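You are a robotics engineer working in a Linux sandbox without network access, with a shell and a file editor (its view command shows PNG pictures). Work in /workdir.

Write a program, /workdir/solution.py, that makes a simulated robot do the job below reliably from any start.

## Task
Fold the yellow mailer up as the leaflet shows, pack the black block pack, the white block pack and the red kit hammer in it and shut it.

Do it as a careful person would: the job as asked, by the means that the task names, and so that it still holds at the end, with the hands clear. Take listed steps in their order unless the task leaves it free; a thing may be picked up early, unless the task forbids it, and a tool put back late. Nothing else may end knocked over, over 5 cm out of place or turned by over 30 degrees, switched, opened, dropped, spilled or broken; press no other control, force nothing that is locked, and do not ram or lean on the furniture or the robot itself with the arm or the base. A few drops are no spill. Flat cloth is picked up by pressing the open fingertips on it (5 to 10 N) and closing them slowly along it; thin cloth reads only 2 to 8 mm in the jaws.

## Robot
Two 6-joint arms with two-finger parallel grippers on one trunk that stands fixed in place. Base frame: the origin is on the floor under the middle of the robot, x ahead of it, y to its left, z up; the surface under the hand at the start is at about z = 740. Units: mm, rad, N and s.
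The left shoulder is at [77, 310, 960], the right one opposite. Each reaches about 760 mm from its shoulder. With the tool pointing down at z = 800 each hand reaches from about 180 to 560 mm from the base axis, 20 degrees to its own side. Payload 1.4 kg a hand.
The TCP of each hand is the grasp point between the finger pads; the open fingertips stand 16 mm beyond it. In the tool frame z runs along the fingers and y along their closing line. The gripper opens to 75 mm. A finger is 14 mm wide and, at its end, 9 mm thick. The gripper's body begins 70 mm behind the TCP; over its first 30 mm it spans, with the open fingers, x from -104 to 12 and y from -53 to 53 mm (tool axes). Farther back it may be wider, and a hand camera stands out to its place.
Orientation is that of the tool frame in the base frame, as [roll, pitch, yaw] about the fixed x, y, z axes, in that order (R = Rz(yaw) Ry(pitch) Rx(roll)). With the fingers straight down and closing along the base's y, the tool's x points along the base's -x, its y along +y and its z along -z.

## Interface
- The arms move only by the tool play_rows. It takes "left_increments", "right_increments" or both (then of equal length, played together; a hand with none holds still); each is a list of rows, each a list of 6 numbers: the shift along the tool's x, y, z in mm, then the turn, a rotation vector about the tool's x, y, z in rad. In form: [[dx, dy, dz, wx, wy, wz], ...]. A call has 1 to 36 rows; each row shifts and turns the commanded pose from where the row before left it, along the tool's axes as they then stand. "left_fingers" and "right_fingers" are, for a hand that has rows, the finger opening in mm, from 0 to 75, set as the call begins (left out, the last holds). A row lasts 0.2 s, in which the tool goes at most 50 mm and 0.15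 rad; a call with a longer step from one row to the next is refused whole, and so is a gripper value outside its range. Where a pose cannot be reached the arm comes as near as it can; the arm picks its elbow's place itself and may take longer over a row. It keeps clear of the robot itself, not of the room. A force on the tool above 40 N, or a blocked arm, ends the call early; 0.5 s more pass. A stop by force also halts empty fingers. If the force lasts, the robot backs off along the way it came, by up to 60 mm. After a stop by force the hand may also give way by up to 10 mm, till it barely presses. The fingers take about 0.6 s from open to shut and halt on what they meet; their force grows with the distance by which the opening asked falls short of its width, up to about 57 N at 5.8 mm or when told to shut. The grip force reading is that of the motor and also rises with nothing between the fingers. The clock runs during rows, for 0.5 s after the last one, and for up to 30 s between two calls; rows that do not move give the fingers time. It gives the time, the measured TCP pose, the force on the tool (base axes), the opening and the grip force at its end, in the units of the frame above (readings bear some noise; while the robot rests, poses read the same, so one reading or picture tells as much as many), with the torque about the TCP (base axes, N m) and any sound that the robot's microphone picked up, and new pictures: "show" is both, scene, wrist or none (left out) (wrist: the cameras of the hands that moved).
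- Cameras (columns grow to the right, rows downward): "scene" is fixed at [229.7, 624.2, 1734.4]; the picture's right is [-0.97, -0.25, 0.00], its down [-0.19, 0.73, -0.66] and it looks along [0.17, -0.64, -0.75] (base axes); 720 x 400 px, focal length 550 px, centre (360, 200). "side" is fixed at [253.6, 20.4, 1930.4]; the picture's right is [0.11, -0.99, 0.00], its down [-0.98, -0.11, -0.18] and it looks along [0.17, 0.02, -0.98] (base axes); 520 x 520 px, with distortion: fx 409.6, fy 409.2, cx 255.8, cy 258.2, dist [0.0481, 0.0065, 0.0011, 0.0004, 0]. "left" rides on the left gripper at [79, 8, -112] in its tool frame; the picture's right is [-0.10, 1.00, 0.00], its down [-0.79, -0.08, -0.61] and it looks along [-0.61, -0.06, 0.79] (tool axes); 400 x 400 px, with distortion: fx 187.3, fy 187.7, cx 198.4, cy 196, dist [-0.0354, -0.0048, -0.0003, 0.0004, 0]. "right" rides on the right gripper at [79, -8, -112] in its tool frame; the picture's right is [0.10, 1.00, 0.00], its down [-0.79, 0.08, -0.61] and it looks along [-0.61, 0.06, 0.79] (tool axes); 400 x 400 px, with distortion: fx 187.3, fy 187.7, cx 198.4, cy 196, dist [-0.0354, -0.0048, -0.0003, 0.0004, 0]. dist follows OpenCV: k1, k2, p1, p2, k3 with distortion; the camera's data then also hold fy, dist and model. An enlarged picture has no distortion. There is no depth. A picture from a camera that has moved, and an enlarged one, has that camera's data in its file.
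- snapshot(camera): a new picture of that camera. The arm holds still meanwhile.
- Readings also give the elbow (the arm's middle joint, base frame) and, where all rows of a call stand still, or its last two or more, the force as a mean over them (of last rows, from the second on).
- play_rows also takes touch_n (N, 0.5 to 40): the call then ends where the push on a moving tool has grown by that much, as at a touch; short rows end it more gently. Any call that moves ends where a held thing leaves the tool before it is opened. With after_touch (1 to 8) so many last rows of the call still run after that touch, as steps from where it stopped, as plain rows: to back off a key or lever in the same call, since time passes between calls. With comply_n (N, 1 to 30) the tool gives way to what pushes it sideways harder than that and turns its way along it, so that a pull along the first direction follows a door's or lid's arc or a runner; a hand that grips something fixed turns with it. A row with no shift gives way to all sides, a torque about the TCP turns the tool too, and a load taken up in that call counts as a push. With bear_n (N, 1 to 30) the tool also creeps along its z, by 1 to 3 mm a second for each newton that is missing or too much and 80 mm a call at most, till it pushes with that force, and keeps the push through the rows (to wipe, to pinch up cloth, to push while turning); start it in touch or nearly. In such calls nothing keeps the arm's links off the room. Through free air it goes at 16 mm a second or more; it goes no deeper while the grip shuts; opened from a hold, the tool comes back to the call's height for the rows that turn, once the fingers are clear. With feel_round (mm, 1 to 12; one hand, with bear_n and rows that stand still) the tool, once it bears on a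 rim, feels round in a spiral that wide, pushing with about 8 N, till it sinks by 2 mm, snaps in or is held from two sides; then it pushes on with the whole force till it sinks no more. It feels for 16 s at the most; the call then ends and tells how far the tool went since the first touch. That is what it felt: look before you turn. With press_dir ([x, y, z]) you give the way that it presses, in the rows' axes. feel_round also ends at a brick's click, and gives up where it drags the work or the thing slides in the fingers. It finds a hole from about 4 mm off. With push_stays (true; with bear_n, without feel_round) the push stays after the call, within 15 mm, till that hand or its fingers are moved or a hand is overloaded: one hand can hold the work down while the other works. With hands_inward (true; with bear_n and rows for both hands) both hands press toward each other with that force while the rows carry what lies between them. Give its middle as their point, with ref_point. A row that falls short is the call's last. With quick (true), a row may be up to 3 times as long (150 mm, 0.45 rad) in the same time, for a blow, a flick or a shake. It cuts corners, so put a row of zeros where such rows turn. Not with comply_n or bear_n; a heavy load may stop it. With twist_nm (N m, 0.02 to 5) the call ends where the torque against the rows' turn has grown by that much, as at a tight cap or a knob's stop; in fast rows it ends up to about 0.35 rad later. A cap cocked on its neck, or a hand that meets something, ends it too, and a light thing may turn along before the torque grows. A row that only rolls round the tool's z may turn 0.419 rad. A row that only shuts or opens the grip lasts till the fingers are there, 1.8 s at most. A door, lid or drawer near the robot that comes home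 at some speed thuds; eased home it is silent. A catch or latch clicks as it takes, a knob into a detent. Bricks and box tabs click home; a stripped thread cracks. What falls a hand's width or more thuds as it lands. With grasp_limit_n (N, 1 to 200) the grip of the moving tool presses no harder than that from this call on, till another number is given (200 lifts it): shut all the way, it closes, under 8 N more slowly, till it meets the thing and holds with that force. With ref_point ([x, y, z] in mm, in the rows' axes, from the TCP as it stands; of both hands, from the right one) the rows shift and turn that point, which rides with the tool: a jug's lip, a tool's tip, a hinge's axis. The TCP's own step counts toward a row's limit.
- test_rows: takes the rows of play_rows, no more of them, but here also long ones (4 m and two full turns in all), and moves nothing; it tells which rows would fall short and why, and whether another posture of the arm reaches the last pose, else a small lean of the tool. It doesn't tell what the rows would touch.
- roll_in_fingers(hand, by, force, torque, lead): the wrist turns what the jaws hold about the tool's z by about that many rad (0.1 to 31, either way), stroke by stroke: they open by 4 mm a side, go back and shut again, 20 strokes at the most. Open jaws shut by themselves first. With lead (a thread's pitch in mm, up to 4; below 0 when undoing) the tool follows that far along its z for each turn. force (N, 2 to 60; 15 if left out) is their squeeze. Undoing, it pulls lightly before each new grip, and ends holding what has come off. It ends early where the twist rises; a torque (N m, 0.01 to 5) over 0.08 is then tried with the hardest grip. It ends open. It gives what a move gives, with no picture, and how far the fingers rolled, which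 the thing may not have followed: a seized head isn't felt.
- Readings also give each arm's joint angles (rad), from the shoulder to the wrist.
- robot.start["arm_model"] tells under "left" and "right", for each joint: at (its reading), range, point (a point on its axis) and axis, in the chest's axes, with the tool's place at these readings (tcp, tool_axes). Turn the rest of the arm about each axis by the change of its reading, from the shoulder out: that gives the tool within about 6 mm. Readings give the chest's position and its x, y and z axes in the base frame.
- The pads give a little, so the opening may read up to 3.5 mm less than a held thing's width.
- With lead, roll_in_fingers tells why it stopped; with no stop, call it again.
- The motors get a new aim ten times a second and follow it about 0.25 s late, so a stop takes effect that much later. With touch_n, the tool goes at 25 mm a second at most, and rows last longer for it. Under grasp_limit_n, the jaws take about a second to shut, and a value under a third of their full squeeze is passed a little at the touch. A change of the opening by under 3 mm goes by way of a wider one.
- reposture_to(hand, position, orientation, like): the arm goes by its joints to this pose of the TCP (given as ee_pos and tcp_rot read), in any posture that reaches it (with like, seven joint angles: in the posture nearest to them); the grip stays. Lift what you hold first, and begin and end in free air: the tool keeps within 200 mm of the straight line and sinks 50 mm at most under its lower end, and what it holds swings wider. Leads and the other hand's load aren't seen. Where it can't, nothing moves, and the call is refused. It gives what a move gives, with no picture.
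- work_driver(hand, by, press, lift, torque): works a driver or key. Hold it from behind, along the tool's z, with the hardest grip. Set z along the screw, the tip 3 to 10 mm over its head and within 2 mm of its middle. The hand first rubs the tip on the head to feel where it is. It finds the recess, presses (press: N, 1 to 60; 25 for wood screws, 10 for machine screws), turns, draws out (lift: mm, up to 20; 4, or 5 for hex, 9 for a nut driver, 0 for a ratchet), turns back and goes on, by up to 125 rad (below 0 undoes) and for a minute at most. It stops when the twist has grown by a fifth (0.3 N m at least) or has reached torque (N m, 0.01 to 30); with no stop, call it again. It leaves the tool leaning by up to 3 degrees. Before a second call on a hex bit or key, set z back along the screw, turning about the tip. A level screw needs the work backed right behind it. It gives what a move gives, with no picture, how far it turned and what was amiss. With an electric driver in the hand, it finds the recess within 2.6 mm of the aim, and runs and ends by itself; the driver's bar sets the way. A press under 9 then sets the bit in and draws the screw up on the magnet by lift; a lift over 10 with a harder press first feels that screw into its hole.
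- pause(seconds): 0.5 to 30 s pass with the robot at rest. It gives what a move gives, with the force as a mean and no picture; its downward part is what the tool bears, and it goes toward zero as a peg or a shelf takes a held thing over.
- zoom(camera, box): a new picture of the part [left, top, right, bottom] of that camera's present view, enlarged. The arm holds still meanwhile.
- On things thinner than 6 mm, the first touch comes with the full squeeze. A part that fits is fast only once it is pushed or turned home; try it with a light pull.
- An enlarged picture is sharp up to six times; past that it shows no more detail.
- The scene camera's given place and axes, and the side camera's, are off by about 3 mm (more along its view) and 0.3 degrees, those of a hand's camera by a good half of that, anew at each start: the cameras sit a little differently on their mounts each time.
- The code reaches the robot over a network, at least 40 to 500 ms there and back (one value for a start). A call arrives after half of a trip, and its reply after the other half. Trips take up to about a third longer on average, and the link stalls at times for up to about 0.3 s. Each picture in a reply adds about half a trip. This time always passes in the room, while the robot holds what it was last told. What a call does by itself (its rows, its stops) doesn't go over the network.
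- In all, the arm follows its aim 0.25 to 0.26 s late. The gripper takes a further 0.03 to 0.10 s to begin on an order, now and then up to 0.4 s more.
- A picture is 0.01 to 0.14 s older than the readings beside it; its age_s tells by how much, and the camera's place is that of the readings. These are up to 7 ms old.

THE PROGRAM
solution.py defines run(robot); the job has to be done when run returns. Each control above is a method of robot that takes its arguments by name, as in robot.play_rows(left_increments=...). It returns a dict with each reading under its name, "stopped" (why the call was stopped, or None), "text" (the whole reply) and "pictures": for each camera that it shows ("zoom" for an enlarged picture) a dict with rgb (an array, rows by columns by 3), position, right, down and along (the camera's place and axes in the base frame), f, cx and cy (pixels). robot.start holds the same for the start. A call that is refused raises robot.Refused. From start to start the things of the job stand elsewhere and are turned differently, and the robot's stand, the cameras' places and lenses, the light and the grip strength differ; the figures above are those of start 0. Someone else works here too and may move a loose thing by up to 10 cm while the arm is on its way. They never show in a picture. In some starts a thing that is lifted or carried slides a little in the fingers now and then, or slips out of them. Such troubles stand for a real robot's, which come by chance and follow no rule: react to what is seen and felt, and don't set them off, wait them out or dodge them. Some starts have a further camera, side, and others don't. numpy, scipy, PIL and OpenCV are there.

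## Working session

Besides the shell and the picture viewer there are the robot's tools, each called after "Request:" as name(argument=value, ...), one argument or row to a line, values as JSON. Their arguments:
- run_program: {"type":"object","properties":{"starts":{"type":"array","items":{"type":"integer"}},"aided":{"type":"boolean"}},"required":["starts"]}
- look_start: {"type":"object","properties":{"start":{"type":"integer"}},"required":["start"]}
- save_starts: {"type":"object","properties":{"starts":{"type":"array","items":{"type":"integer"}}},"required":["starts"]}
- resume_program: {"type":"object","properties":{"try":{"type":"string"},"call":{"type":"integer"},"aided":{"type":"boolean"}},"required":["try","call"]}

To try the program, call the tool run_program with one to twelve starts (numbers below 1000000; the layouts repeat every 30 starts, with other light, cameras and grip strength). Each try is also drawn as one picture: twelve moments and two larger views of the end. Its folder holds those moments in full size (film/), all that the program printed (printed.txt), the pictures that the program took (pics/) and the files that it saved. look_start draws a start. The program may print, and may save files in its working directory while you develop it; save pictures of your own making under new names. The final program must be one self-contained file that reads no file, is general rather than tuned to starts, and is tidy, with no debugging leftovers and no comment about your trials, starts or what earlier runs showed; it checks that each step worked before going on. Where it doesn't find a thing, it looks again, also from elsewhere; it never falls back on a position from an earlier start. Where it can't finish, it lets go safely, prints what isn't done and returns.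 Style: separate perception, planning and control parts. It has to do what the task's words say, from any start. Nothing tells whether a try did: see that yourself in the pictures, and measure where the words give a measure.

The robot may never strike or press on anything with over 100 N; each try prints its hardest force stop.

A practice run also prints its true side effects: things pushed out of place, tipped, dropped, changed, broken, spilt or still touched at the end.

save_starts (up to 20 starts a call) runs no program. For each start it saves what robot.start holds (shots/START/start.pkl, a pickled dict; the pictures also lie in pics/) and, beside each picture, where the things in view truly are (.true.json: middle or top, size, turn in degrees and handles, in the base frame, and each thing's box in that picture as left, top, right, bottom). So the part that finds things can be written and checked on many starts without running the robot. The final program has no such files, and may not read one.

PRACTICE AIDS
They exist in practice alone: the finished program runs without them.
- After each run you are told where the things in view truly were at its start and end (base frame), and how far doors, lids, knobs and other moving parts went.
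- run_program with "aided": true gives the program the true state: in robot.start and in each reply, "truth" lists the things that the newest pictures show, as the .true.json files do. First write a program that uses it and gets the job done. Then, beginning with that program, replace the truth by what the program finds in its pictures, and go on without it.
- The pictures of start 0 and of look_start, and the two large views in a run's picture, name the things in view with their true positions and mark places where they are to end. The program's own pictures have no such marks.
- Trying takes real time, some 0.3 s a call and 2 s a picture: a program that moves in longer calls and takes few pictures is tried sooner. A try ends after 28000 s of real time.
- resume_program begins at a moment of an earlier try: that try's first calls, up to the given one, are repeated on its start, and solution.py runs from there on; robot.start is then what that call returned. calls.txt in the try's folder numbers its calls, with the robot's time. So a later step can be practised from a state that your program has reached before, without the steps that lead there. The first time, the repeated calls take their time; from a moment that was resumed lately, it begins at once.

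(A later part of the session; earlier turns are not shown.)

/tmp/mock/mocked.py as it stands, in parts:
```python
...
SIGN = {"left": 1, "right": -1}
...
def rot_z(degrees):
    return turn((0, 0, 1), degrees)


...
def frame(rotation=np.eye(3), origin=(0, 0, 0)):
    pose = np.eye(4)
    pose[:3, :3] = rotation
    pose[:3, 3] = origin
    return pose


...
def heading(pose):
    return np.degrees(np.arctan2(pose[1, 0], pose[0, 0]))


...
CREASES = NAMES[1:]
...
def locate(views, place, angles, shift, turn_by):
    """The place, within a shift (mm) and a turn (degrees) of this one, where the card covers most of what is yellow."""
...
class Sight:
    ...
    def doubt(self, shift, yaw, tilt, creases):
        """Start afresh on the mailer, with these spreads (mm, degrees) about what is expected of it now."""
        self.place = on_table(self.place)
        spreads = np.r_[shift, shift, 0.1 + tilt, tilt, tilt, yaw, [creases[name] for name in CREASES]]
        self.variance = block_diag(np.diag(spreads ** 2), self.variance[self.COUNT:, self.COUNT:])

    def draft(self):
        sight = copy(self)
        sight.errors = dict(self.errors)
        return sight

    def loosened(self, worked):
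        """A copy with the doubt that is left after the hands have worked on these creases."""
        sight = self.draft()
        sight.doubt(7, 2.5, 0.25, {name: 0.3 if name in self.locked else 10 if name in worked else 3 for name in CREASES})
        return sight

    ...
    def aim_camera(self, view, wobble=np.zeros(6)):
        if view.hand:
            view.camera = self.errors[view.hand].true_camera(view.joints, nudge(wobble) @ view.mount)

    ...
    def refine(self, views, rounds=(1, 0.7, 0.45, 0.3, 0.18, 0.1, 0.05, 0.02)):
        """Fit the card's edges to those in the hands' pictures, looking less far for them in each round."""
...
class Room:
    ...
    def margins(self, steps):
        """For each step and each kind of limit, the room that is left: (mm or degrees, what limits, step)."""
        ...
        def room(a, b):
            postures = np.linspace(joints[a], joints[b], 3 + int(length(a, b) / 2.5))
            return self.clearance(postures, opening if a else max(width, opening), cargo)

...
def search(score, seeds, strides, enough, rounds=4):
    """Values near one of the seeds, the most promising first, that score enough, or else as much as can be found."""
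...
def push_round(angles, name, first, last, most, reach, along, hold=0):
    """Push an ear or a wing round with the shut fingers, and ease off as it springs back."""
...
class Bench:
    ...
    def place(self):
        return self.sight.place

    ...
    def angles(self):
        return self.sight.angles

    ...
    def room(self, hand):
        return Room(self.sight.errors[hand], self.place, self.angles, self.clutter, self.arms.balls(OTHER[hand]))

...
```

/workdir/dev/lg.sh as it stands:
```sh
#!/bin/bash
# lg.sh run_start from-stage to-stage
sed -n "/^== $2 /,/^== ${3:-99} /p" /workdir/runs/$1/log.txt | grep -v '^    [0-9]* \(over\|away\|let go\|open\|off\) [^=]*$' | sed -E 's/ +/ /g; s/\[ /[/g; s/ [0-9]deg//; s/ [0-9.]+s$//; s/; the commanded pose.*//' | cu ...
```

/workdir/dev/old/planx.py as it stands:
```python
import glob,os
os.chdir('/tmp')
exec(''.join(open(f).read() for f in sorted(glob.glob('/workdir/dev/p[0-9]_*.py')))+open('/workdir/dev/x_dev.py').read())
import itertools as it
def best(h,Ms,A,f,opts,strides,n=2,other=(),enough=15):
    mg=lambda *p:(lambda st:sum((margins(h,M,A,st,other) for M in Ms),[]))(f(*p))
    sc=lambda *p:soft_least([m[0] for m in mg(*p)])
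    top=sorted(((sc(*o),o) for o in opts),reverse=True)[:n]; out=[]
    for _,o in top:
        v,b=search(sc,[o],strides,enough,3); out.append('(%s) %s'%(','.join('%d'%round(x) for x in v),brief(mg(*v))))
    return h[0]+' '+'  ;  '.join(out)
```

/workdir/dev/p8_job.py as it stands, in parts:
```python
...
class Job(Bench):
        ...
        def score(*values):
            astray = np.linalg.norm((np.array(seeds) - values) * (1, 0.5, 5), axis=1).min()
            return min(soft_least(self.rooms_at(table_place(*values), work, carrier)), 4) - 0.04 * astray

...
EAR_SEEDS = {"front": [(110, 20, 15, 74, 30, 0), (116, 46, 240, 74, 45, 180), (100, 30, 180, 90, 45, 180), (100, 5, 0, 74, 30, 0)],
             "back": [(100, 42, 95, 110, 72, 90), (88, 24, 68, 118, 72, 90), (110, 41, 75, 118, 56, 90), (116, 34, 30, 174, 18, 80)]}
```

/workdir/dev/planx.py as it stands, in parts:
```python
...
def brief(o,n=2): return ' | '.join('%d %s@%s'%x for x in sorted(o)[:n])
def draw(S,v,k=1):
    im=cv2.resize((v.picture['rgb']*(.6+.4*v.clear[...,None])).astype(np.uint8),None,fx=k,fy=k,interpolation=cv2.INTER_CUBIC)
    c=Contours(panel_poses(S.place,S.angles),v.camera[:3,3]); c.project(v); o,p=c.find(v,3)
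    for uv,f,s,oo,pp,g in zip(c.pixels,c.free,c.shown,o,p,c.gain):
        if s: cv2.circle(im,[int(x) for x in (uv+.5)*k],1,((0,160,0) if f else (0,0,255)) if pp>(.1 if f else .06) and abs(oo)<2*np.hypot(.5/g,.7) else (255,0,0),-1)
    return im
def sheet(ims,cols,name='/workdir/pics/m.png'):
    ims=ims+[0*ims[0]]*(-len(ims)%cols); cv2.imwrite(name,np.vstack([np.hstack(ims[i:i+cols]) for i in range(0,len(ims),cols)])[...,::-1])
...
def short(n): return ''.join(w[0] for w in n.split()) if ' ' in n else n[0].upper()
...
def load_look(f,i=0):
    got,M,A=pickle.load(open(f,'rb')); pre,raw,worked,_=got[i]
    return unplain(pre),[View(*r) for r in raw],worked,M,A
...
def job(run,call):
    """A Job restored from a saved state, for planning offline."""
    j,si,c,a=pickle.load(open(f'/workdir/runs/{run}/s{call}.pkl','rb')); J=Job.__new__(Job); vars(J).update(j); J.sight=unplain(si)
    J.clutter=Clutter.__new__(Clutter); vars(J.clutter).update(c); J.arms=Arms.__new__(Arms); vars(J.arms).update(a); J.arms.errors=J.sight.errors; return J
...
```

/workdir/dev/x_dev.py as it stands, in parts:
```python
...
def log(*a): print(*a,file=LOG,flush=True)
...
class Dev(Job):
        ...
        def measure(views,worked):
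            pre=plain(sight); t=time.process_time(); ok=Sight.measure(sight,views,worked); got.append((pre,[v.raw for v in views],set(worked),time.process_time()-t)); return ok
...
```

```bash
cd /workdir/dev; grep -n "0.36 \* rgb" p3_things.py; for s in 5 9 17; do echo "-- $s"; ./lg.sh 091_start$s 6 7 | grep -A26 -m1 "TROUBLE" | tail -19 | grep -v "MOVED\|place\|tip \|level\|carry" | cut -c1-130; done; echo; for s in 10 11 12 14 15 18 19 3; do ./lg.sh 091_start$s 6 7 | grep " roll l" | sed -n '5,8p' | cut -d' ' -f5-20 | tr '\n' '|'; echo; done
```

```text
37:    dark = (rgb.max(2) < 0.52 * bright) & (rgb[..., 2] > 0.36 * rgb[..., 0])
-- 5
 300 press r [-69 -59 48] err [-1 -1 0] w 2.3 
307 t849 look l (405,-250,-9.9) 0.75 d(-0,-2,-0.5) lt=49[56] li=40[31]
 plan l [0. 26. -8.] 1 clutter@over | 6 left inner@squeeze
 311 under l [-8 234 38] err [0 0 2] w 0.0 
 313 roll l [-8 175 110] err [0 -6 0] w 0.0 
 314 roll l [-7 174 113] err [1 -8 2] w 74.5 
 315 roll l [-11 118 119] err [-3 -12 6] w 74.5 
 316 roll l [-13 96 92] err [-5 -5 0] w 74.5 lo=46 lt=68 li=35
 317 roll l [-14 91 82] err [-6 2 19] w 74.5 lt=81
 318 roll l [-13 92 72] err [-5 -9 32] w 74.5 
318 TROUBLE the left hand is held back
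332 t902 look l (405,-250,-10.1) 0.80 d(0,-1,-0.8) lo=47[47] lt=50[56] li=36[31] rfe=85[81]
 plan r [32] 10 front@swing | 10 front@close
-- 9
277 t806 look l (403,-251,-8.9) 0.83 d(2,-2,-0.0) lt=29[22] li=61[68] ro=-3[0]
 plan l [98 80 80] 10 left wing@nudge | 18 reach@away
 279 over l [84 138 135] err [0 2 2] w 0.0 lbe=82 lw=64 lo=53 lt=21
 280 nudge l [44 118 135] err [0 -1 1] w 0.0 lw=67 lo=51 li=63
 281 away l [83 204 134] err [2 -2 -4] w 0.0 B=65 lw=54
 plan l [0. 40. -8.] -2 left top@ease | -2 left top@seat
 285 under l [-7 237 39] err [1 2 3] w 0.0 
 287 roll l [-7 178 110] err [1 -3 1] w 0.0 
 288 roll l [-7 176 114] err [1 -6 4] w 75.2 
 289 roll l [-11 121 120] err [-3 -9 7] w 75.2 
 290 roll l [-15 99 92] err [-7 -2 -2] w 75.2 lo=46 lt=26 li=80
 291 roll l [-8 84 90] err [0 -4 26] w 75.1 lbe=98 lo=54 lt=29 li=82 M(3,-2,-1.0)
291 TROUBLE the left hand is held back
305 t870 look l (408,-257,-9.8) 0.81 d(2,-3,-0.0) B=66[66] lbe=87[87] lw=53[54] lt=22[21]
 plan r [32] 10 front@close | 10 front@swing
 308 over r [-72 -78 82] err [0 -2 4] w 36.4 li=63 M(-2,3,0.0)
-- 17
 276 press r [-61 -59 56] err [7 -1 7] w 2.2 
280 t794 look l (407,-251,-9.6) 0.74 d(1,-3,-0.9) lt=45[56] li=44[31]
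 plan l [0. 28. -8.] 6 left inner@squeeze | 6 left top@ease
 284 under l [-9 235 38] err [-1 1 2] w 0.0 
 286 roll l [-8 175 111] err [0 -7 1] w 0.0 
 287 roll l [-7 174 113] err [1 -7 2] w 75.0 
 288 roll l [-11 118 119] err [-3 -12 6] w 75.0 
 289 roll l [-15 95 90] err [-7 -6 -2] w 75.0 lo=48 lt=70 li=36
 290 roll l [-15 91 82] err [-7 2 20] w 75.0 lt=80
290 TROUBLE the left hand is held back
304 t845 look l (409,-252,-9.5) 0.79 d(2,-3,-0.8) lo=46[46] lt=44[56] li=43[31] rfe=89[83]
 plan r [32] 10 front@swing | 10 front@close
 308 down r [-62 -56 57] err [8 2 8] w 36.3 
 309 close r [-63 -56 56] err [7 2 8] w 2.0 F=84 M(6,2,-0.2)
 310 swing r [-61 -56 56] err [7 2 8] w 2.0 F=86
 311 press r [-61 -57 55] err [7 1 7] w 2.0 

[-7 90 63] err [1 1 0] w 74.5 B=90 lt=77|[-15 93 33] err [-7 -8 -6] w 74.6 lt=100 li=24|[-14 94 27] err [-6 -6 -7] w 50.2 li=40|[-16 100 22] err [-8 -1 -8] w 27.8 li=61|
[-6 94 62] err [2 5 0] w 75.0 B=90 lt=78|[-13 95 32] err [-5 -5 -8] w 75.0 lt=100 li=24|[-13 95 27] err [-5 -5 -8] w 50.0 li=40|[-13 104 22] err [-5 3 -9] w 27.2 li=61|
[-10 91 58] err [-2 2 -4] w 74.9 lt=81|[-18 93 31] err [-10 -7 -9] w 75.1 lt=100 li=25|[-17 95 25] err [-9 -5 -9] w 50.0 li=40|[-17 100 21] err [-9 -1 -9] w 27.3 li=61|
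[-10 88 63] err [-2 0 0] w 75.0 lt=75|[-18 94 32] err [-10 -7 -8] w 75.0 lt=100 li=25|[-18 94 26] err [-10 -6 -9] w 50.1 li=42|[-16 100 22] err [-8 -1 -8] w 27.4 li=61|
[-9 90 60] err [-1 2 -3] w 74.9 lt=79|[-14 95 30] err [-6 -5 -9] w 74.9 lt=100 li=27|[-15 94 25] err [-7 -6 -10] w 50.2 li=43|[-16 97 22] err [-8 -4 -8] w 27.3 lfe=91 li=61|
[-9 89 63] err [-1 0 0] w 74.4 lt=76|[-16 91 33] err [-8 -9 -7] w 74.5 lt=100 li=22|[-15 92 27] err [-7 -8 -7] w 49.9 li=38|[-15 100 23] err [-7 -1 -7] w 26.9 li=61|
[-7 89 62] err [1 1 -1] w 74.8 B=90 lt=78|[-16 92 33] err [-8 -9 -7] w 75.0 lt=100 li=23|[-15 93 27] err [-7 -7 -7] w 49.7 li=39|[-15 100 22] err [-7 -1 -8] w 27.2 li=61|
[-10 89 60] err [-2 1 -3] w 74.5 B=87 lt=79|[-17 93 33] err [-9 -7 -6] w 75.0 lt=100 li=23|[-16 97 26] err [-8 -3 -9] w 50.1 li=42|[-17 102 22] err [-9 1 -8] w 27.2 li=61|
```

```bash
cd /workdir/dev; for s in 3 5 9 10 11 12 14 15 17 18 19; do echo "-- $s"; ./lg.sh 091_start$s 5 6 | tac | grep -m1 -B6 "plan l" | tac | grep -v "^==" | cut -c1-118| grep -v " back l [^=]*$"; done
```

```text
-- 3
 plan l [108. 62. 105. 118. 72. 90.] 6 left back ear@push | 8 left outer@back
 219 push l [38 72 29] err [-1 2 -2] w 0.0 B=77 lbe=141
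 220 back l [22 114 28] err [-1 -1 -5] w 0.0 lbe=91
 221 away l [3 189 57] err [-1 0 -3] w 0.0 lbe=84
225 t648 look l (401,-253,-10.5) 0.76 d(-1,-3,-0.8) lbe=83[84]
-- 5
 plan l [116. 43. 88. 118. 68. 90.] 5 left back ear@push | 8 left back ear@over
 254 push l [40 74 24] err [2 4 -5] w 0.1 B=77 lbe=145
 255 back l [22 115 27] err [0 -1 -5] w 0.1 lbe=90
 256 away l [3 181 66] err [2 -1 -4] w 0.1 lbe=86
260 t739 look l (409,-251,-9.6) 0.87 d(1,-2,-0.3) B=77[77] lbe=86[86]
-- 9
 plan l [88 24 68 118 72 90] 7 reach@over | 9 left outer@back
 226 push l [43 73 27] err [1 4 -5] w 0.0 B=71 lbe=146
 227 back l [24 116 32] err [-1 0 -3] w 0.0 lbe=93
 228 away l [21 180 78] err [2 -1 -4] w 0.0 lbe=87
232 t690 look l (411,-268,-12.1) 0.84 d(2,-3,-0.2) B=72[71] lbe=87[87] ro=-3[0]
-- 10
 plan l [108. 62. 115. 118. 68. 90.] 6 left back ear@push | 9 left back ear@back
 240 push l [42 72 27] err [1 3 -4] w 0.1 B=73 lbe=145
 241 back l [25 114 30] err [1 -1 -4] w 0.1 lbe=91
 242 away l [7 189 59] err [2 0 -4] w 0.1 lbe=86
246 t753 look l (405,-256,-11.0) 0.77 d(-0,-3,-0.2) B=73[73] lbe=85[86]
-- 11
 plan l [120. 42. 88. 118. 70. 90.] 5 left back ear@push | 5 left back ear@over
 233 push l [42 75 27] err [3 5 -4] w 0.1 B=76 lbe=144
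 234 back l [24 117 29] err [0 1 -4] w 0.1 lbe=89
 235 away l [3 180 70] err [2 -1 -1] w 0.1 lbe=86
239 t753 look l (403,-261,-10.5) 0.82 d(1,-2,-0.5) B=76[76] lbe=85[86]
-- 12
 plan l [114. 53. 75. 136. 47. 148.] 5 left back ear@push | 6 left wing@back
 228 push l [40 69 29] err [-1 -1 -4] w 0.0 lbe=148
 229 back l [24 117 28] err [-2 0 -8] w 0.0 lfe=82 lbe=90
234 t697 look l (403,-255,-10.0) 0.89 d(-0,-3,0.0) lfe=85[82] lbe=88[88]
-- 14
 plan l [108. 53. 78. 134. 48. 150.] 5 left front ear@push | 6 left front ear@back
 240 push l [40 69 30] err [-1 0 -2] w 0.0 lbe=147
 241 back l [24 117 32] err [-2 1 -5] w 0.0 lbe=88
246 t714 look l (403,-253,-10.2) 0.80 d(0,-3,0.5) lbe=86[88]
-- 15
 plan l [110. 44. 58. 134. 56. 130.] 5 left front ear@push | 5 left front ear@back
 228 push l [41 72 28] err [1 3 -4] w 0.0 lbe=146
 229 back l [24 117 30] err [-1 1 -5] w 0.0 lbe=88
234 t678 look l (409,-248,-9.6) 0.78 d(-0,-1,0.2) lfe=88[92] lbe=86
-- 17
 plan l [108. 58. 115. 118. 68. 90.] 6 left back ear@push | 9 left back ear@back
 231 push l [40 72 26] err [1 2 -5] w 0.0 B=70 lbe=147
 232 back l [24 115 28] err [1 0 -5] w 0.0 lbe=90
 233 away l [6 186 60] err [2 -2 -4] w 0.0 lbe=88
237 t687 look l (406,-254,-10.6) 0.84 d(2,-2,0.1) B=71[70] lbe=87[88]
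-- 18
 plan l [104. 66. 115. 118. 68. 90.] 7 left back ear@push | 9 left back ear@back
 228 push l [40 71 28] err [1 1 -3] w 0.0 B=75 lbe=144
 229 back l [22 111 30] err [-1 -3 -3] w 0.0 lbe=93
 230 away l [5 188 56] err [-1 -2 -3] w 0.0 lbe=86
234 t693 look l (408,-251,-10.1) 0.82 d(1,-1,0.6) B=76[75] lbe=86[86]
-- 19
 plan l [110. 49. 65. 118. 68. 90.] 7 left back ear@push | 10 left back ear@back
 281 push l [42 73 26] err [4 3 -4] w 0.1 B=74 lbe=145
 282 back l [23 114 28] err [0 -1 -4] w 0.1 lbe=90
 283 away l [5 183 66] err [1 -1 -2] w 0.1 lbe=87
287 t892 look l (407,-253,-11.0) 0.84 d(3,-2,-0.2) B=74[74] lbe=85[87] rt=4[1]
```

```bash
cd /workdir/dev; ./lg.sh 091_start9 5 6 | cut -c1-130 | sed -n '8,24p'; cat > /tmp/a.py <<'E'
exec(open('/workdir/dev/planx.py').read())
import re
for s in (3,5,9,10,11,12,14,15,17,18,19):
    run='091_start%d'%s; L=open(f'/workdir/runs/{run}/log.txt').read()
    for side,st in (('right',4),('left',5)):
        part=L.split('== %d '%st)[1].split('== %d '%(st+1))[0].split('\n'); call=None; out=None
        for i,l in enumerate(part):
            m=re.match(r'(\d+) t\d+ look',l)
            if m: call=int(m.group(1))
            if ' push ' in l and side[0]+'be=' in l and out is None: out=call
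        J=job(run,out); room=J.room(side); sg=SIGN[side]
        mk=lambda a,b,c,d,e,f: push_round(J.angles,side+' back ear',(sg*a,b,sg*c),(sg*d,e,sg*f),146,48,24)
        txt=''
        for seeds in (EAR_SEEDS['back'],[(108,58,110,118,68,90),(88,24,68,118,72,90),(114,44,80,118,68,90)]):
            v,b=search(lambda *v: room.score(mk(*v)),seeds,(16,8,20)*2 if len(seeds)==4 else (16,8,20,3,4,5),6)
            txt+=' %s %s ;'%(np.round(v).astype(int),brief(room.margins(mk(*v)),1))
        print(s,side[0],'B%.0f e%.0f'%(J.angles['back'],J.angles[side+' back ear']),re.sub(r'\s+',' ',txt))
E
python3 /tmp/a.py
```

```text
202 t566 look l (402,-252,-10.1) 0.82 d(1,-3,-0.3)
 plan l [100. 38. 200. 90. 45. 180.] 6 left front ear@push | 9 left front ear@back
 206 push l [-36 76 25] err [-8 -2 -2] w 0.1 lfe=154
 207 back l [-23 120 23] err [-2 1 -4] w 0.1 lfe=99
 208 away l [-30 181 77] err [2 1 -2] w 0.1 lfe=92
212 t603 look l (404,-252,-10.5) 0.82 d(2,-2,0.3) lfe=91[92]
 plan l [110. 42. 52. 138. 43. 168.] 6 left back ear@push | 6 left front ear@back
 216 push l [41 82 22] err [0 13 -10] w 0.0 lfe=94 lbe=106 lw=108 M(11,-19,-4.3)
 217 back l [25 118 31] err [0 1 -5] w 0.0 lfe=92 lbe=62 lw=63 M(9,-14,-2.3)
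222 t647 look l (412,-270,-12.6) 0.81 d(3,-4,0.2) lbe=62[62] lw=63[63] ro=-3[0]
 plan l [88 24 68 118 72 90] 7 reach@over | 9 left outer@back
 226 push l [43 73 27] err [1 4 -5] w 0.0 B=71 lbe=146
 227 back l [24 116 32] err [-1 0 -3] w 0.0 lbe=93
 228 away l [21 180 78] err [2 -1 -4] w 0.0 lbe=87
232 t690 look l (411,-268,-12.1) 0.84 d(2,-3,-0.2) B=72[71] lbe=87[87] ro=-3[0]
== 6 rolling the left wall into its slots call 232 t690 cpu103
3 r B90 e-24  [108 45 100 150 56 90] 5 right back ear@push ; [106 38 110 118 66 87] 5 right back ear@push ;
3 l B80 e1  [108 62 105 118 72 90] 6 left back ear@push ; [108 58 110 118 68 90] 6 left back ear@push ;
5 r B90 e-27  [106 37 108 134 60 90] 5 right back ear@push ; [110 55 90 118 66 88] 3 right back ear@over ;
5 l B82 e-7  [116 43 88 118 68 90] 5 left back ear@push ; [108 54 92 118 68 90] 6 left back ear@push ;
9 r B90 e-24  [106 37 108 150 56 90] 5 right back ear@push ; [106 36 95 118 66 87] 6 right back ear@push ;
9 l B77 e-1  [114 43 75 150 38 160] 5 left back ear@push ; [104 66 110 118 68 90] 7 left back ear@push ;
10 r B89 e-22  [ 88 28 73 122 64 85] 5 right back ear@push ; [ 98 44 80 121 64 85] 6 right back ear@push ;
10 l B78 e-0  [108 62 115 118 68 90] 6 left back ear@push ; [108 66 110 118 68 90] 6 left back ear@push ;
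11 r B90 e-24  [104 28 75 138 60 90] 5 right back ear@push ; [112 54 90 118 66 87] 3 right back ear@over ;
11 l B80 e-7  [120 42 88 114 70 90] 5 left back ear@push ; [108 58 118 118 68 90] 6 left back ear@push ;
12 r B89 e-24  [104 36 92 130 60 90] 6 right back ear@push ; [102 37 90 118 66 87] 6 right back ear@push ;
12 l B76 e-3  [114 52 75 134 48 150] 5 left wing@back ; [104 64 100 118 68 90] 6 left back ear@push ;
14 r B88 e-24  [ 92 38 85 126 64 90] 7 right back ear@push ; [ 90 40 80 124 64 85] 7 right back ear@push ;
14 l B76 e-0  [106 53 75 134 48 150] 5 left front ear@push ; [106 58 110 118 68 90] 6 left back ear@push ;
15 r B89 e-22  [104 36 95 126 62 85] 6 right back ear@push ; [104 38 90 118 66 86] 6 right back ear@push ;
15 l B78 e-0  [120 44 75 126 46 170] 4 left front ear@back ; [104 66 110 118 68 90] 7 left back ear@push ;
17 r B89 e-23  [110 49 95 150 56 90] 5 right back ear@push ; [106 35 95 118 66 86] 6 right back ear@push ;
17 l B80 e-1  [108 58 115 118 68 90] 6 left back ear@push ; [108 58 110 118 68 90] 6 left back ear@push ;
18 r B89 e-24  [104 36 105 130 60 90] 5 right back ear@push ; [104 36 90 118 66 87] 6 right back ear@push ;
18 l B81 e-2  [104 66 115 118 68 90] 7 left back ear@push ; [104 66 120 116 68 90] 7 left back ear@push ;
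19 r B88 e-23  [106 38 108 126 63 85] 5 right back ear@push ; [106 35 92 121 64 85] 6 right back ear@push ;
19 l B82 e1  [110 55 80 118 68 90] 6 left back ear@push ; [108 58 110 118 68 90] 7 left back ear@push ;
```

```bash
cd /workdir/dev; ./lg.sh 091_start16 2 3 | grep "close\|span\|press r" | cut -c1-100 | head -12; for s in 3 5 9 10 11 12 14 15 16 17 18 19; do echo -n "$s: "; ./lg.sh 091_start$s 1 3 | grep -B1 " span r" | grep -o "w [0-9.]*\|F=[0-9]*\|lbe=[0-9]*" | tr '\n' ' '; echo; done; grep -B12 -A1 "TROUBLE" ../runs/091_start{10,12,19}/log.txt | grep -v MOVED | sed -E 's/.*091_start//; s/.log.txt//; s/ +/ /g' | grep -B5 TROUBLE | cut -c1-120
```

```text
 plan r [65. 9.] 7 the arm's softness@span | 7 table@press
 104 press r [-108 -64 0] err [-3 1 -1] w 74.5 
 105 close r [-109 -64 0] err [-3 1 -1] w 58.2 
 107 span r [-86 -65 7] err [9 0 -24] w 0.5 M(-5,-1,-0.4)
 plan r [65. 9.] 7 the arm's softness@span | 7 table@press
 116 press r [-109 -63 0] err [-4 2 -2] w 74.9 
 117 close r [-108 -64 0] err [-3 1 -1] w 59.8 
 119 span r [-85 -66 6] err [10 -1 -25] w 0.1 M(-5,-0,-0.3)
 plan r [65. 9.] 7 the arm's softness@span | 7 table@press
 128 press r [-109 -62 0] err [-4 3 -1] w 75.1 
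 129 close r [-109 -62 0] err [-3 3 -2] w 57.8 
 131 span r [-86 -64 7] err [9 1 -24] w 0.3 M(-4,-1,-0.1)
3: w 52.0 w 49.4 lbe=62 w 64.4 w 61.9 F=41 
5: w 53.0 w 51.3 lbe=61 w 65.2 w 60.7 F=42 
9: w 48.6 w 47.8 lbe=62 w 64.5 w 61.6 F=42 
10: w 52.4 w 47.7 lbe=62 w 58.7 w 0.5 w 62.6 w 61.5 F=41 
11: w 50.8 w 50.6 lbe=61 w 60.6 w 60.1 F=42 
12: w 60.4 w 50.5 lbe=62 w 65.0 w 60.7 F=42 
14: w 49.7 w 47.7 lbe=62 w 60.6 w 0.1 F=3 w 64.3 w 61.4 F=45 
15: w 54.0 w 18.1 lbe=23 w 64.3 w 60.6 F=42 
16: w 53.5 w 25.0 lbe=26 w 58.2 w 0.5 w 59.8 w 0.1 w 57.8 w 0.3 w 56.4 w 0.0 w 56.1 w 0.0 w 61.1 w 0.2 
17: w 51.9 w 46.7 lbe=62 w 58.8 w 0.1 w 63.2 w 61.1 F=41 
18: w 55.4 w 47.9 lbe=62 w 62.8 w 61.5 F=41 
19: w 55.9 w 46.9 lbe=62 w 63.6 w 60.8 F=41 
10- plan l [] 4 a thing@open | 5 left inner@open 0.1s
10- 362 over l [ -1 245 72] err [ 2 0 -1] 0deg w 75.1 M(-1,-1,0.6)
10- find white (450,180,94.0) z748 fit 0.59 true (399,137,756,-91)
10- 364 down l [ 0 246 25] err [ 3 1 12] 1deg w 75.1 
10- 365 close l [ -4 248 11] err [-1 3 -2] 1deg w 0.0 
10:365 TROUBLE the left fingers do not hold what they should
--
12- find white (518,300,17.0) z748 fit 0.96 true (518,292,756,-163)
12- plan l [] 5 a thing@open | 6 left inner@open 0.1s
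12- 346 over l [ 16 418 68] err [-1 -2 -5] 1deg w 74.9 
12- find white (516,300,18.0) z748 fit 0.71 true (518,292,756,-163)
12- 348 down l [ 23 423 26] err [ 5 3 13] 1deg w 74.9 
12:348 TROUBLE the left hand is held back
--
19- 174 press r [ -26 -196 6] err [-6 -1 -5] 2deg w 50.0 
19- 176 over l [108 155 63] err [1 0 1] 0deg w 26.2 L=-1
19- 177 down l [105 142 48] err [1 1 1] 0deg w 26.2 
19- 178 close l [106 140 49] err [ 2 -1 1] 0deg w 0.0 B=25 lbe=35 M(-13,2,1.6)
19- 179 squeeze l [105 138 50] err [ 2 -1 1] 0deg w 0.0 
19:179 TROUBLE the left fingers do not hold what they should
```

```bash
cd /workdir/dev; ./lg.sh 091_start12 9 10 | cut -c1-120; grep gauge ../runs/091_start12/log.txt; for n in black white "red k"; do echo -n "$n: "; grep -h -A4 "plan l \[\]" ../runs/091_start*/log.txt | grep "find $n" | grep -o "fit [0-9.]*" | cut -c7- | sort | tr '\n' ' '; echo; done; grep -h MOVED ../runs/091_start*/log.txt | grep -v "brick" | awk '{print}' | grep -v "75[01].0\]$\|76[0-9].0\]$" | cut -c1-120 | head -20
```

```text
== 9 packing the white block pack call 342 t963 cpu115
 find white (518,300,17.0) z748 fit 0.96 true (518,292,756,-163)
 plan l [] 5 a thing@open | 6 left inner@open
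 find white (516,300,18.0) z748 fit 0.71 true (518,292,756,-163)
 MOVED 348 white block pack [518.0, 292.0, 756.0] [504.0, 317.0, 756.0]
 348 down l [23 423 26] err [5 3 13] w 74.9 
348 TROUBLE the left hand is held back
359 t1001 look l (378,-95,-17.9) 0.80 d(0,-2,0.2) lt=84[80] li=96[99]
 find white (503,326,17.0) z748 fit 0.96 true (504,317,756,-164)
 plan l [] 3 a thing@open | 6 left inner@open
 find white (500,325,17.0) z748 fit 0.66 true (504,317,756,-164)
 365 down l [-10 442 10] err [-2 0 -3] w 74.9 
 366 close l [-10 442 10] err [-3 0 -3] w 53.1 
 367 lift l [-11 440 66] err [-3 -2 -7] w 53.1 
 370 down l [3 39 5] err [-4 3 -3] w 53.1 
 MOVED 373 white block pack [504.0, 317.0, 756.0] [389.0, -63.0, 751.0]
376 t1042 look l (378,-95,-17.7) 0.84 d(0,-2,0.4) lt=84[80] li=96[99]
 find white (391,-59,162.0) z743 fit 0.97 true (389,-63,751,161)
== 10 packing the red kit hammer call 378 t1048 cpu123
  gauge [4.1 4.8 0. ] -0.1
black: 65 65 73 74 77 78 78 81 81 82 
white: 59 60 62 64 66 68 71 71 95 
red k: 37 74 76 82 83 84 84 85 
   MOVED 361 white block pack [463.0, 138.0, 756.0] [405.0, 137.0, 756.0]
   MOVED 506 order board [510.0, 73.0, 744.0] [511.0, 83.0, 744.0]
   MOVED 348 white block pack [518.0, 292.0, 756.0] [504.0, 317.0, 756.0]
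   MOVED 358 red kit hammer [583.0, 163.0, 756.0] [523.0, 150.0, 756.0]
   MOVED 435 white block pack [414.0, -55.0, 751.0] [406.0, -59.0, 752.0]
   MOVED 190 folded yellow t-shirt [330.0, -651.0, 750.0] [320.0, -655.0, 771.0]
   MOVED 549 crumpled yellow t-shirt [740.0, 227.0, 767.0] [589.0, -637.0, 773.0]
```

```bash
cd /workdir/dev; python3 - <<'E'
import re,glob
n=0
for f in sorted(glob.glob('/workdir/runs/091_start*/log.txt')):
    st=0
    for l in open(f):
        m=re.match(r'== (\d+)',l)
        if m: st=m.group(1)
        if ' look ' in l:
            n+=1
            bad=[(a,b,c) for a,b,c in re.findall(r'(\w+)=(-?\d+)\[(-?\d+)\]',l) if abs(int(b)-int(c))>6 and a not in('lt','rt','li','ri')]
            d=re.search(r'd\((-?\d+),(-?\d+),(-?[\d.]+)\)',l)
            big=d and (abs(int(d.group(1)))>6 or abs(int(d.group(2)))>6 or abs(float(d.group(3)))>2)
            if bad or big or ' x' in l: print(f.split('/')[-2][4:],'st',st,l.split()[0],l.split()[5],bad,d.group(0) if big else '','x' if ' x' in l else '')
print(n)
E
```

```text
start10 st 12 535 0.90 [('T', '108', '99')]  
start11 st 2 117 0.80 [('lfe', '30', '0')]  
start12 st 12 495 0.90 [('T', '110', '99')]  
start16 st 2 113 0.85 [('lfe', '35', '0')]  
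start16 st 2 125 0.84 [('lfe', '34', '0')]  
start16 st 2 137 0.84 [('lfe', '39', '0')]  
start16 st 2 149 0.84 [('lfe', '39', '0')]  
start16 st 2 161 0.82 [('lfe', '44', '0')]  
start16 st 2 173 0.82 [('lfe', '43', '0')]  
start17 st 6 343 0.83 [('rfe', '90', '83')]  
start17 st 6 357 0.72 [('rfe', '90', '83')]  
start17 st 6 386 0.81 [('rfe', '90', '83')]  
start17 st 6 400 0.86 [('rfe', '90', '83')]  
start17 st 6 425 0.82 [('rfe', '91', '83')]  
start17 st 6 439 0.88 [('rfe', '91', '83')]  
start19 st 2 171 0.55 [('B', '22', '30'), ('lo', '-7', '0'), ('rfe', '39', '-13')] d(9,-2,-0.6) 
start5 st 6 405 0.84 [('rfe', '90', '81')]  
start5 st 6 416 0.80 [('rfe', '90', '81')]  
start5 st 6 442 0.80 [('rfe', '90', '81')]  
start5 st 6 453 0.81 [('rfe', '90', '81')]  
start5 st 6 483 0.84 [('rfe', '90', '81')]  
321
```

```bash
cd /workdir/dev; ./lg.sh 091_start19 2 3 | tail -9 | cut -c1-150; cat > /tmp/a.py <<'E'
exec(open('/workdir/dev/planx.py').read())
ims=[]
for f in ('091_start19/look171','091_start16/look113'):
    S,views,worked,M,A=load_look(f'/workdir/runs/{f}.pkl')
    print({short(k):round(v) for k,v in S.angles.items() if abs(v)>3},worked,{short(k):round(v) for k,v in A.items() if abs(v)>3})
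    S.measure(views,worked); print(S.share,{short(k):round(v) for k,v in S.angles.items() if abs(v)>3})
    for v in views: S.aim_camera(v); ims.append(draw(S,v))
sheet(ims,4)
E
python3 /tmp/a.py
```

```text
 plan l [-26. 39.] 5 front@squeeze | 8 floor@swing
 160 down l [-106 25 30] err [-1 -1 1] w 39.0 
 161 close l [-101 17 41] err [3 -9 12] w 15.1 F=58 M(-3,-5,0.9)
 162 squeeze l [-73 13 55] err [-5 -13 7] w 2.5 F=86 M(-6,-11,-1.1)
 164 swing l [-21 18 24] err [4 -8 0] w 2.3 F=148 lfe=-28 rfe=-28 M(2,-9,-2.1)
 165 swing l [-68 16 54] err [0 -10 5] w 2.3 F=89 lfe=-13 rfe=-13 M(-1,-8,-0.1)
 167 away l [-69 59 88] err [1 -2 -3] w 50.4 L=-11
171 t473 look l (419,-224,26.6) 0.55 d(9,-2,-0.6) F=83[88] B=22[30] L=-5[-1] lfe=-14[-13] lo=-7[0] lt=3[-0] rfe=39[-13]
== 3 folding up the back wall call 171 t473 cpu139
{'F': 86, 'B': 32, 'lfe': -13, 'lbe': 39, 'rfe': -13} {'left front ear', 'right front ear', 'front'} {'F': 88, 'B': 30, 'lfe': -13, 'lbe': 38, 'rfe': -13}
0.552 {'F': 83, 'B': 22, 'L': -5, 'lfe': -14, 'lbe': 39, 'lo': -7, 'lt': 3, 'rfe': 39, 'rt': 4}
{'F': 18, 'lbe': 49} {'front'} {'lbe': 47}
0.8473581213307241 {'lfe': 35, 'lbe': 48}
```

View /workdir/pics/m.png

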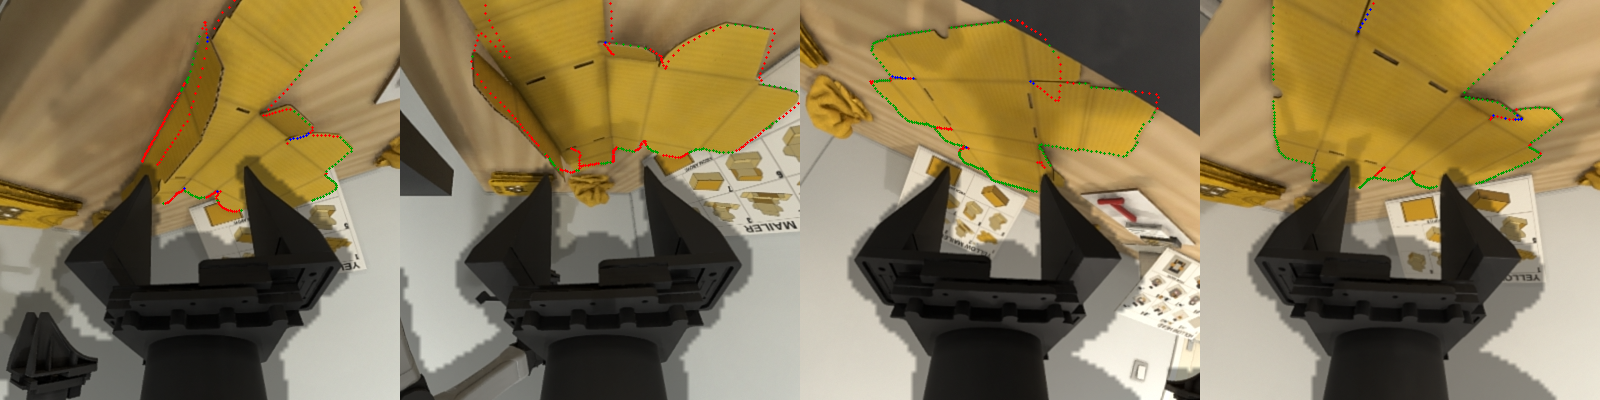

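```bash
cd /workdir/dev; grep -h " look " ../runs/091_start*/log.txt | awk '{print $6}' | sort | head -14 | tr '\n' ' '; cat > /tmp/a.py <<'E'
exec(open('/workdir/dev/planx.py').read())
S,views,worked,M,A=load_look(f'/workdir/runs/091_start19/look171.pkl')
print(np.round(S.place[:2,3]),heading(S.place),M[:2,3],heading(M))
for d in ((0,0,0),(10,0,0),(-10,0,0),(0,10,0),(0,-10,0),(0,0,3),(0,0,-3)):
    s=S.draft(); s.place=S.place@frame(rot_z(d[2]),(d[0],d[1],0)); s=s.loosened(worked); t=time.time(); s.refine(views)
    print(d,'%.2f'%s.share,np.round(s.place[:2,3]),round(heading(s.place)),{short(k):round(v) for k,v in s.angles.items() if abs(v)>3},'%.1f'%(time.time()-t))
for a in (S.angles,S.measured):
    p=locate(views,S.place,a,60,20); print(np.round(p[:2,3]),heading(p))
E
python3 /tmp/a.py; ./lg.sh 091_start19 2 3 | grep look
```

```text
0.55 0.58 0.69 0.72 0.72 0.72 0.73 0.73 0.73 0.73 0.74 0.74 0.74 0.75 [ 406. -220.] 27.332928587803757 [ 410.  -226.3] 27.193178641313445
(0, 0, 0) 0.53 [ 418. -223.] 26 {'F': 82, 'B': 20, 'lfe': -17, 'lbe': 40, 'lw': -3, 'lo': -7, 'rfe': -13, 'rt': 4, 'ri': 3} 0.4
(10, 0, 0) 0.52 [ 418. -223.] 26 {'F': 82, 'B': 20, 'lfe': -17, 'lbe': 40, 'lw': -3, 'lo': -7, 'rfe': -13, 'rt': 4, 'ri': 3} 0.2
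(-10, 0, 0) 0.52 [ 417. -224.] 26 {'F': 82, 'B': 20, 'lfe': -17, 'lbe': 40, 'lw': -3, 'lo': -7, 'rfe': -13, 'rt': 4, 'ri': 3} 0.2
(0, 10, 0) 0.52 [ 417. -223.] 26 {'F': 82, 'B': 20, 'lfe': -17, 'lbe': 40, 'lw': -3, 'lo': -7, 'rfe': -13, 'rt': 4, 'ri': 3} 0.2
(0, -10, 0) 0.53 [ 418. -224.] 26 {'F': 82, 'B': 20, 'lfe': -16, 'lbe': 39, 'lw': -3, 'lo': -7, 'rfe': -13, 'rt': 4, 'ri': 3} 0.2
(0, 0, 3) 0.52 [ 418. -224.] 26 {'F': 82, 'B': 20, 'lfe': -16, 'lbe': 39, 'lw': -3, 'lo': -7, 'rfe': -13, 'rt': 4, 'ri': 3} 0.2
(0, 0, -3) 0.52 [ 417. -223.] 26 {'F': 82, 'B': 20, 'lfe': -17, 'lbe': 40, 'lw': -3, 'lo': -7, 'rfe': -13, 'rt': 4, 'ri': 3} 0.2
[ 448. -218.] 38.15793226649234
[ 455. -222.] 33.15792972923954
143 t392 look r (404,-218,27.1) 0.88 d(1,-1,-0.1) F=17[19]
157 t430 look l (406,-220,27.3) 0.86 d(-0,-1,0.1) F=46[46]
171 t473 look l (419,-224,26.6) 0.55 d(9,-2,-0.6) F=83[88] B=22[30] L=-5[-1] lfe=-14[-13] lo=-7[0] lt=3[-0] rfe=39[-13]
```

```bash
cd /workdir/dev; grep " look .* 0.58\| look .* 0.69" ../runs/091_start*/log.txt | cut -c1-170; cat > /tmp/a.py <<'E'
exec(open('/workdir/dev/planx.py').read())
S,views,worked,M,A=load_look(f'/workdir/runs/091_start19/look171.pkl')
for vs in (views,views[:1],views[1:]):
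  for tilt in (0.25,4):
    s=S.draft(); s.doubt(7,2.5,tilt,{n:10 if n in worked else 3 for n in CREASES}); s.refine(vs)
    print(len(vs),tilt,'%.2f'%s.share,np.round(s.place[:3,3]),round(heading(s.place)),np.degrees(s.place[2,:2]),{short(k):round(v) for k,v in s.angles.items() if abs(v)>3})
E
python3 /tmp/a.py
```

```text
../runs/091_start17/log.txt:269 t760 look l (400,-249,-9.5) 0.69  d(1,-2,-0.8) B=89[89] lo=50[51] lt=44[56] li=43[31] rfe=85[83]
../runs/091_start3/log.txt:131 t324 look l (400,-249,30.6) 0.58  d(-1,-1,-0.8) F=89[88] lfe=-16[-14] rfe=-15[-14]
2 0.25 0.53 [ 418. -223.  740.] 26 [-0.5 -0.2] {'F': 82, 'B': 20, 'lfe': -17, 'lbe': 40, 'lw': -3, 'lo': -7, 'rfe': -13, 'rt': 4, 'ri': 3}
2 4 0.83 [ 411. -226.  750.] 27 [-9.8  0.1] {'F': 88, 'B': 30, 'lfe': -14, 'lbe': 39, 'rfe': -13}
1 0.25 0.67 [ 422. -223.  740.] 27 [-0.3 -0.2] {'F': 102, 'B': 22, 'L': -3, 'lfe': -20, 'lbe': 37, 'lw': -4, 'lo': -6, 'rfe': -13, 'ro': -5}
1 4 0.86 [ 412. -226.  748.] 27 [-9.4  0.2] {'F': 88, 'B': 30, 'lfe': -14, 'lbe': 39, 'rfe': -13}
1 0.25 0.60 [ 410. -225.  740.] 27 [-0.1  0.1] {'F': 87, 'B': 22, 'L': -3, 'lfe': -17, 'lbe': 39, 'rfe': -13, 'ro': 4, 'rt': 4}
1 4 0.78 [ 410. -225.  751.] 27 [-9.3  0.2] {'F': 89, 'B': 30, 'lfe': -13, 'lbe': 39, 'rfe': -13}
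```

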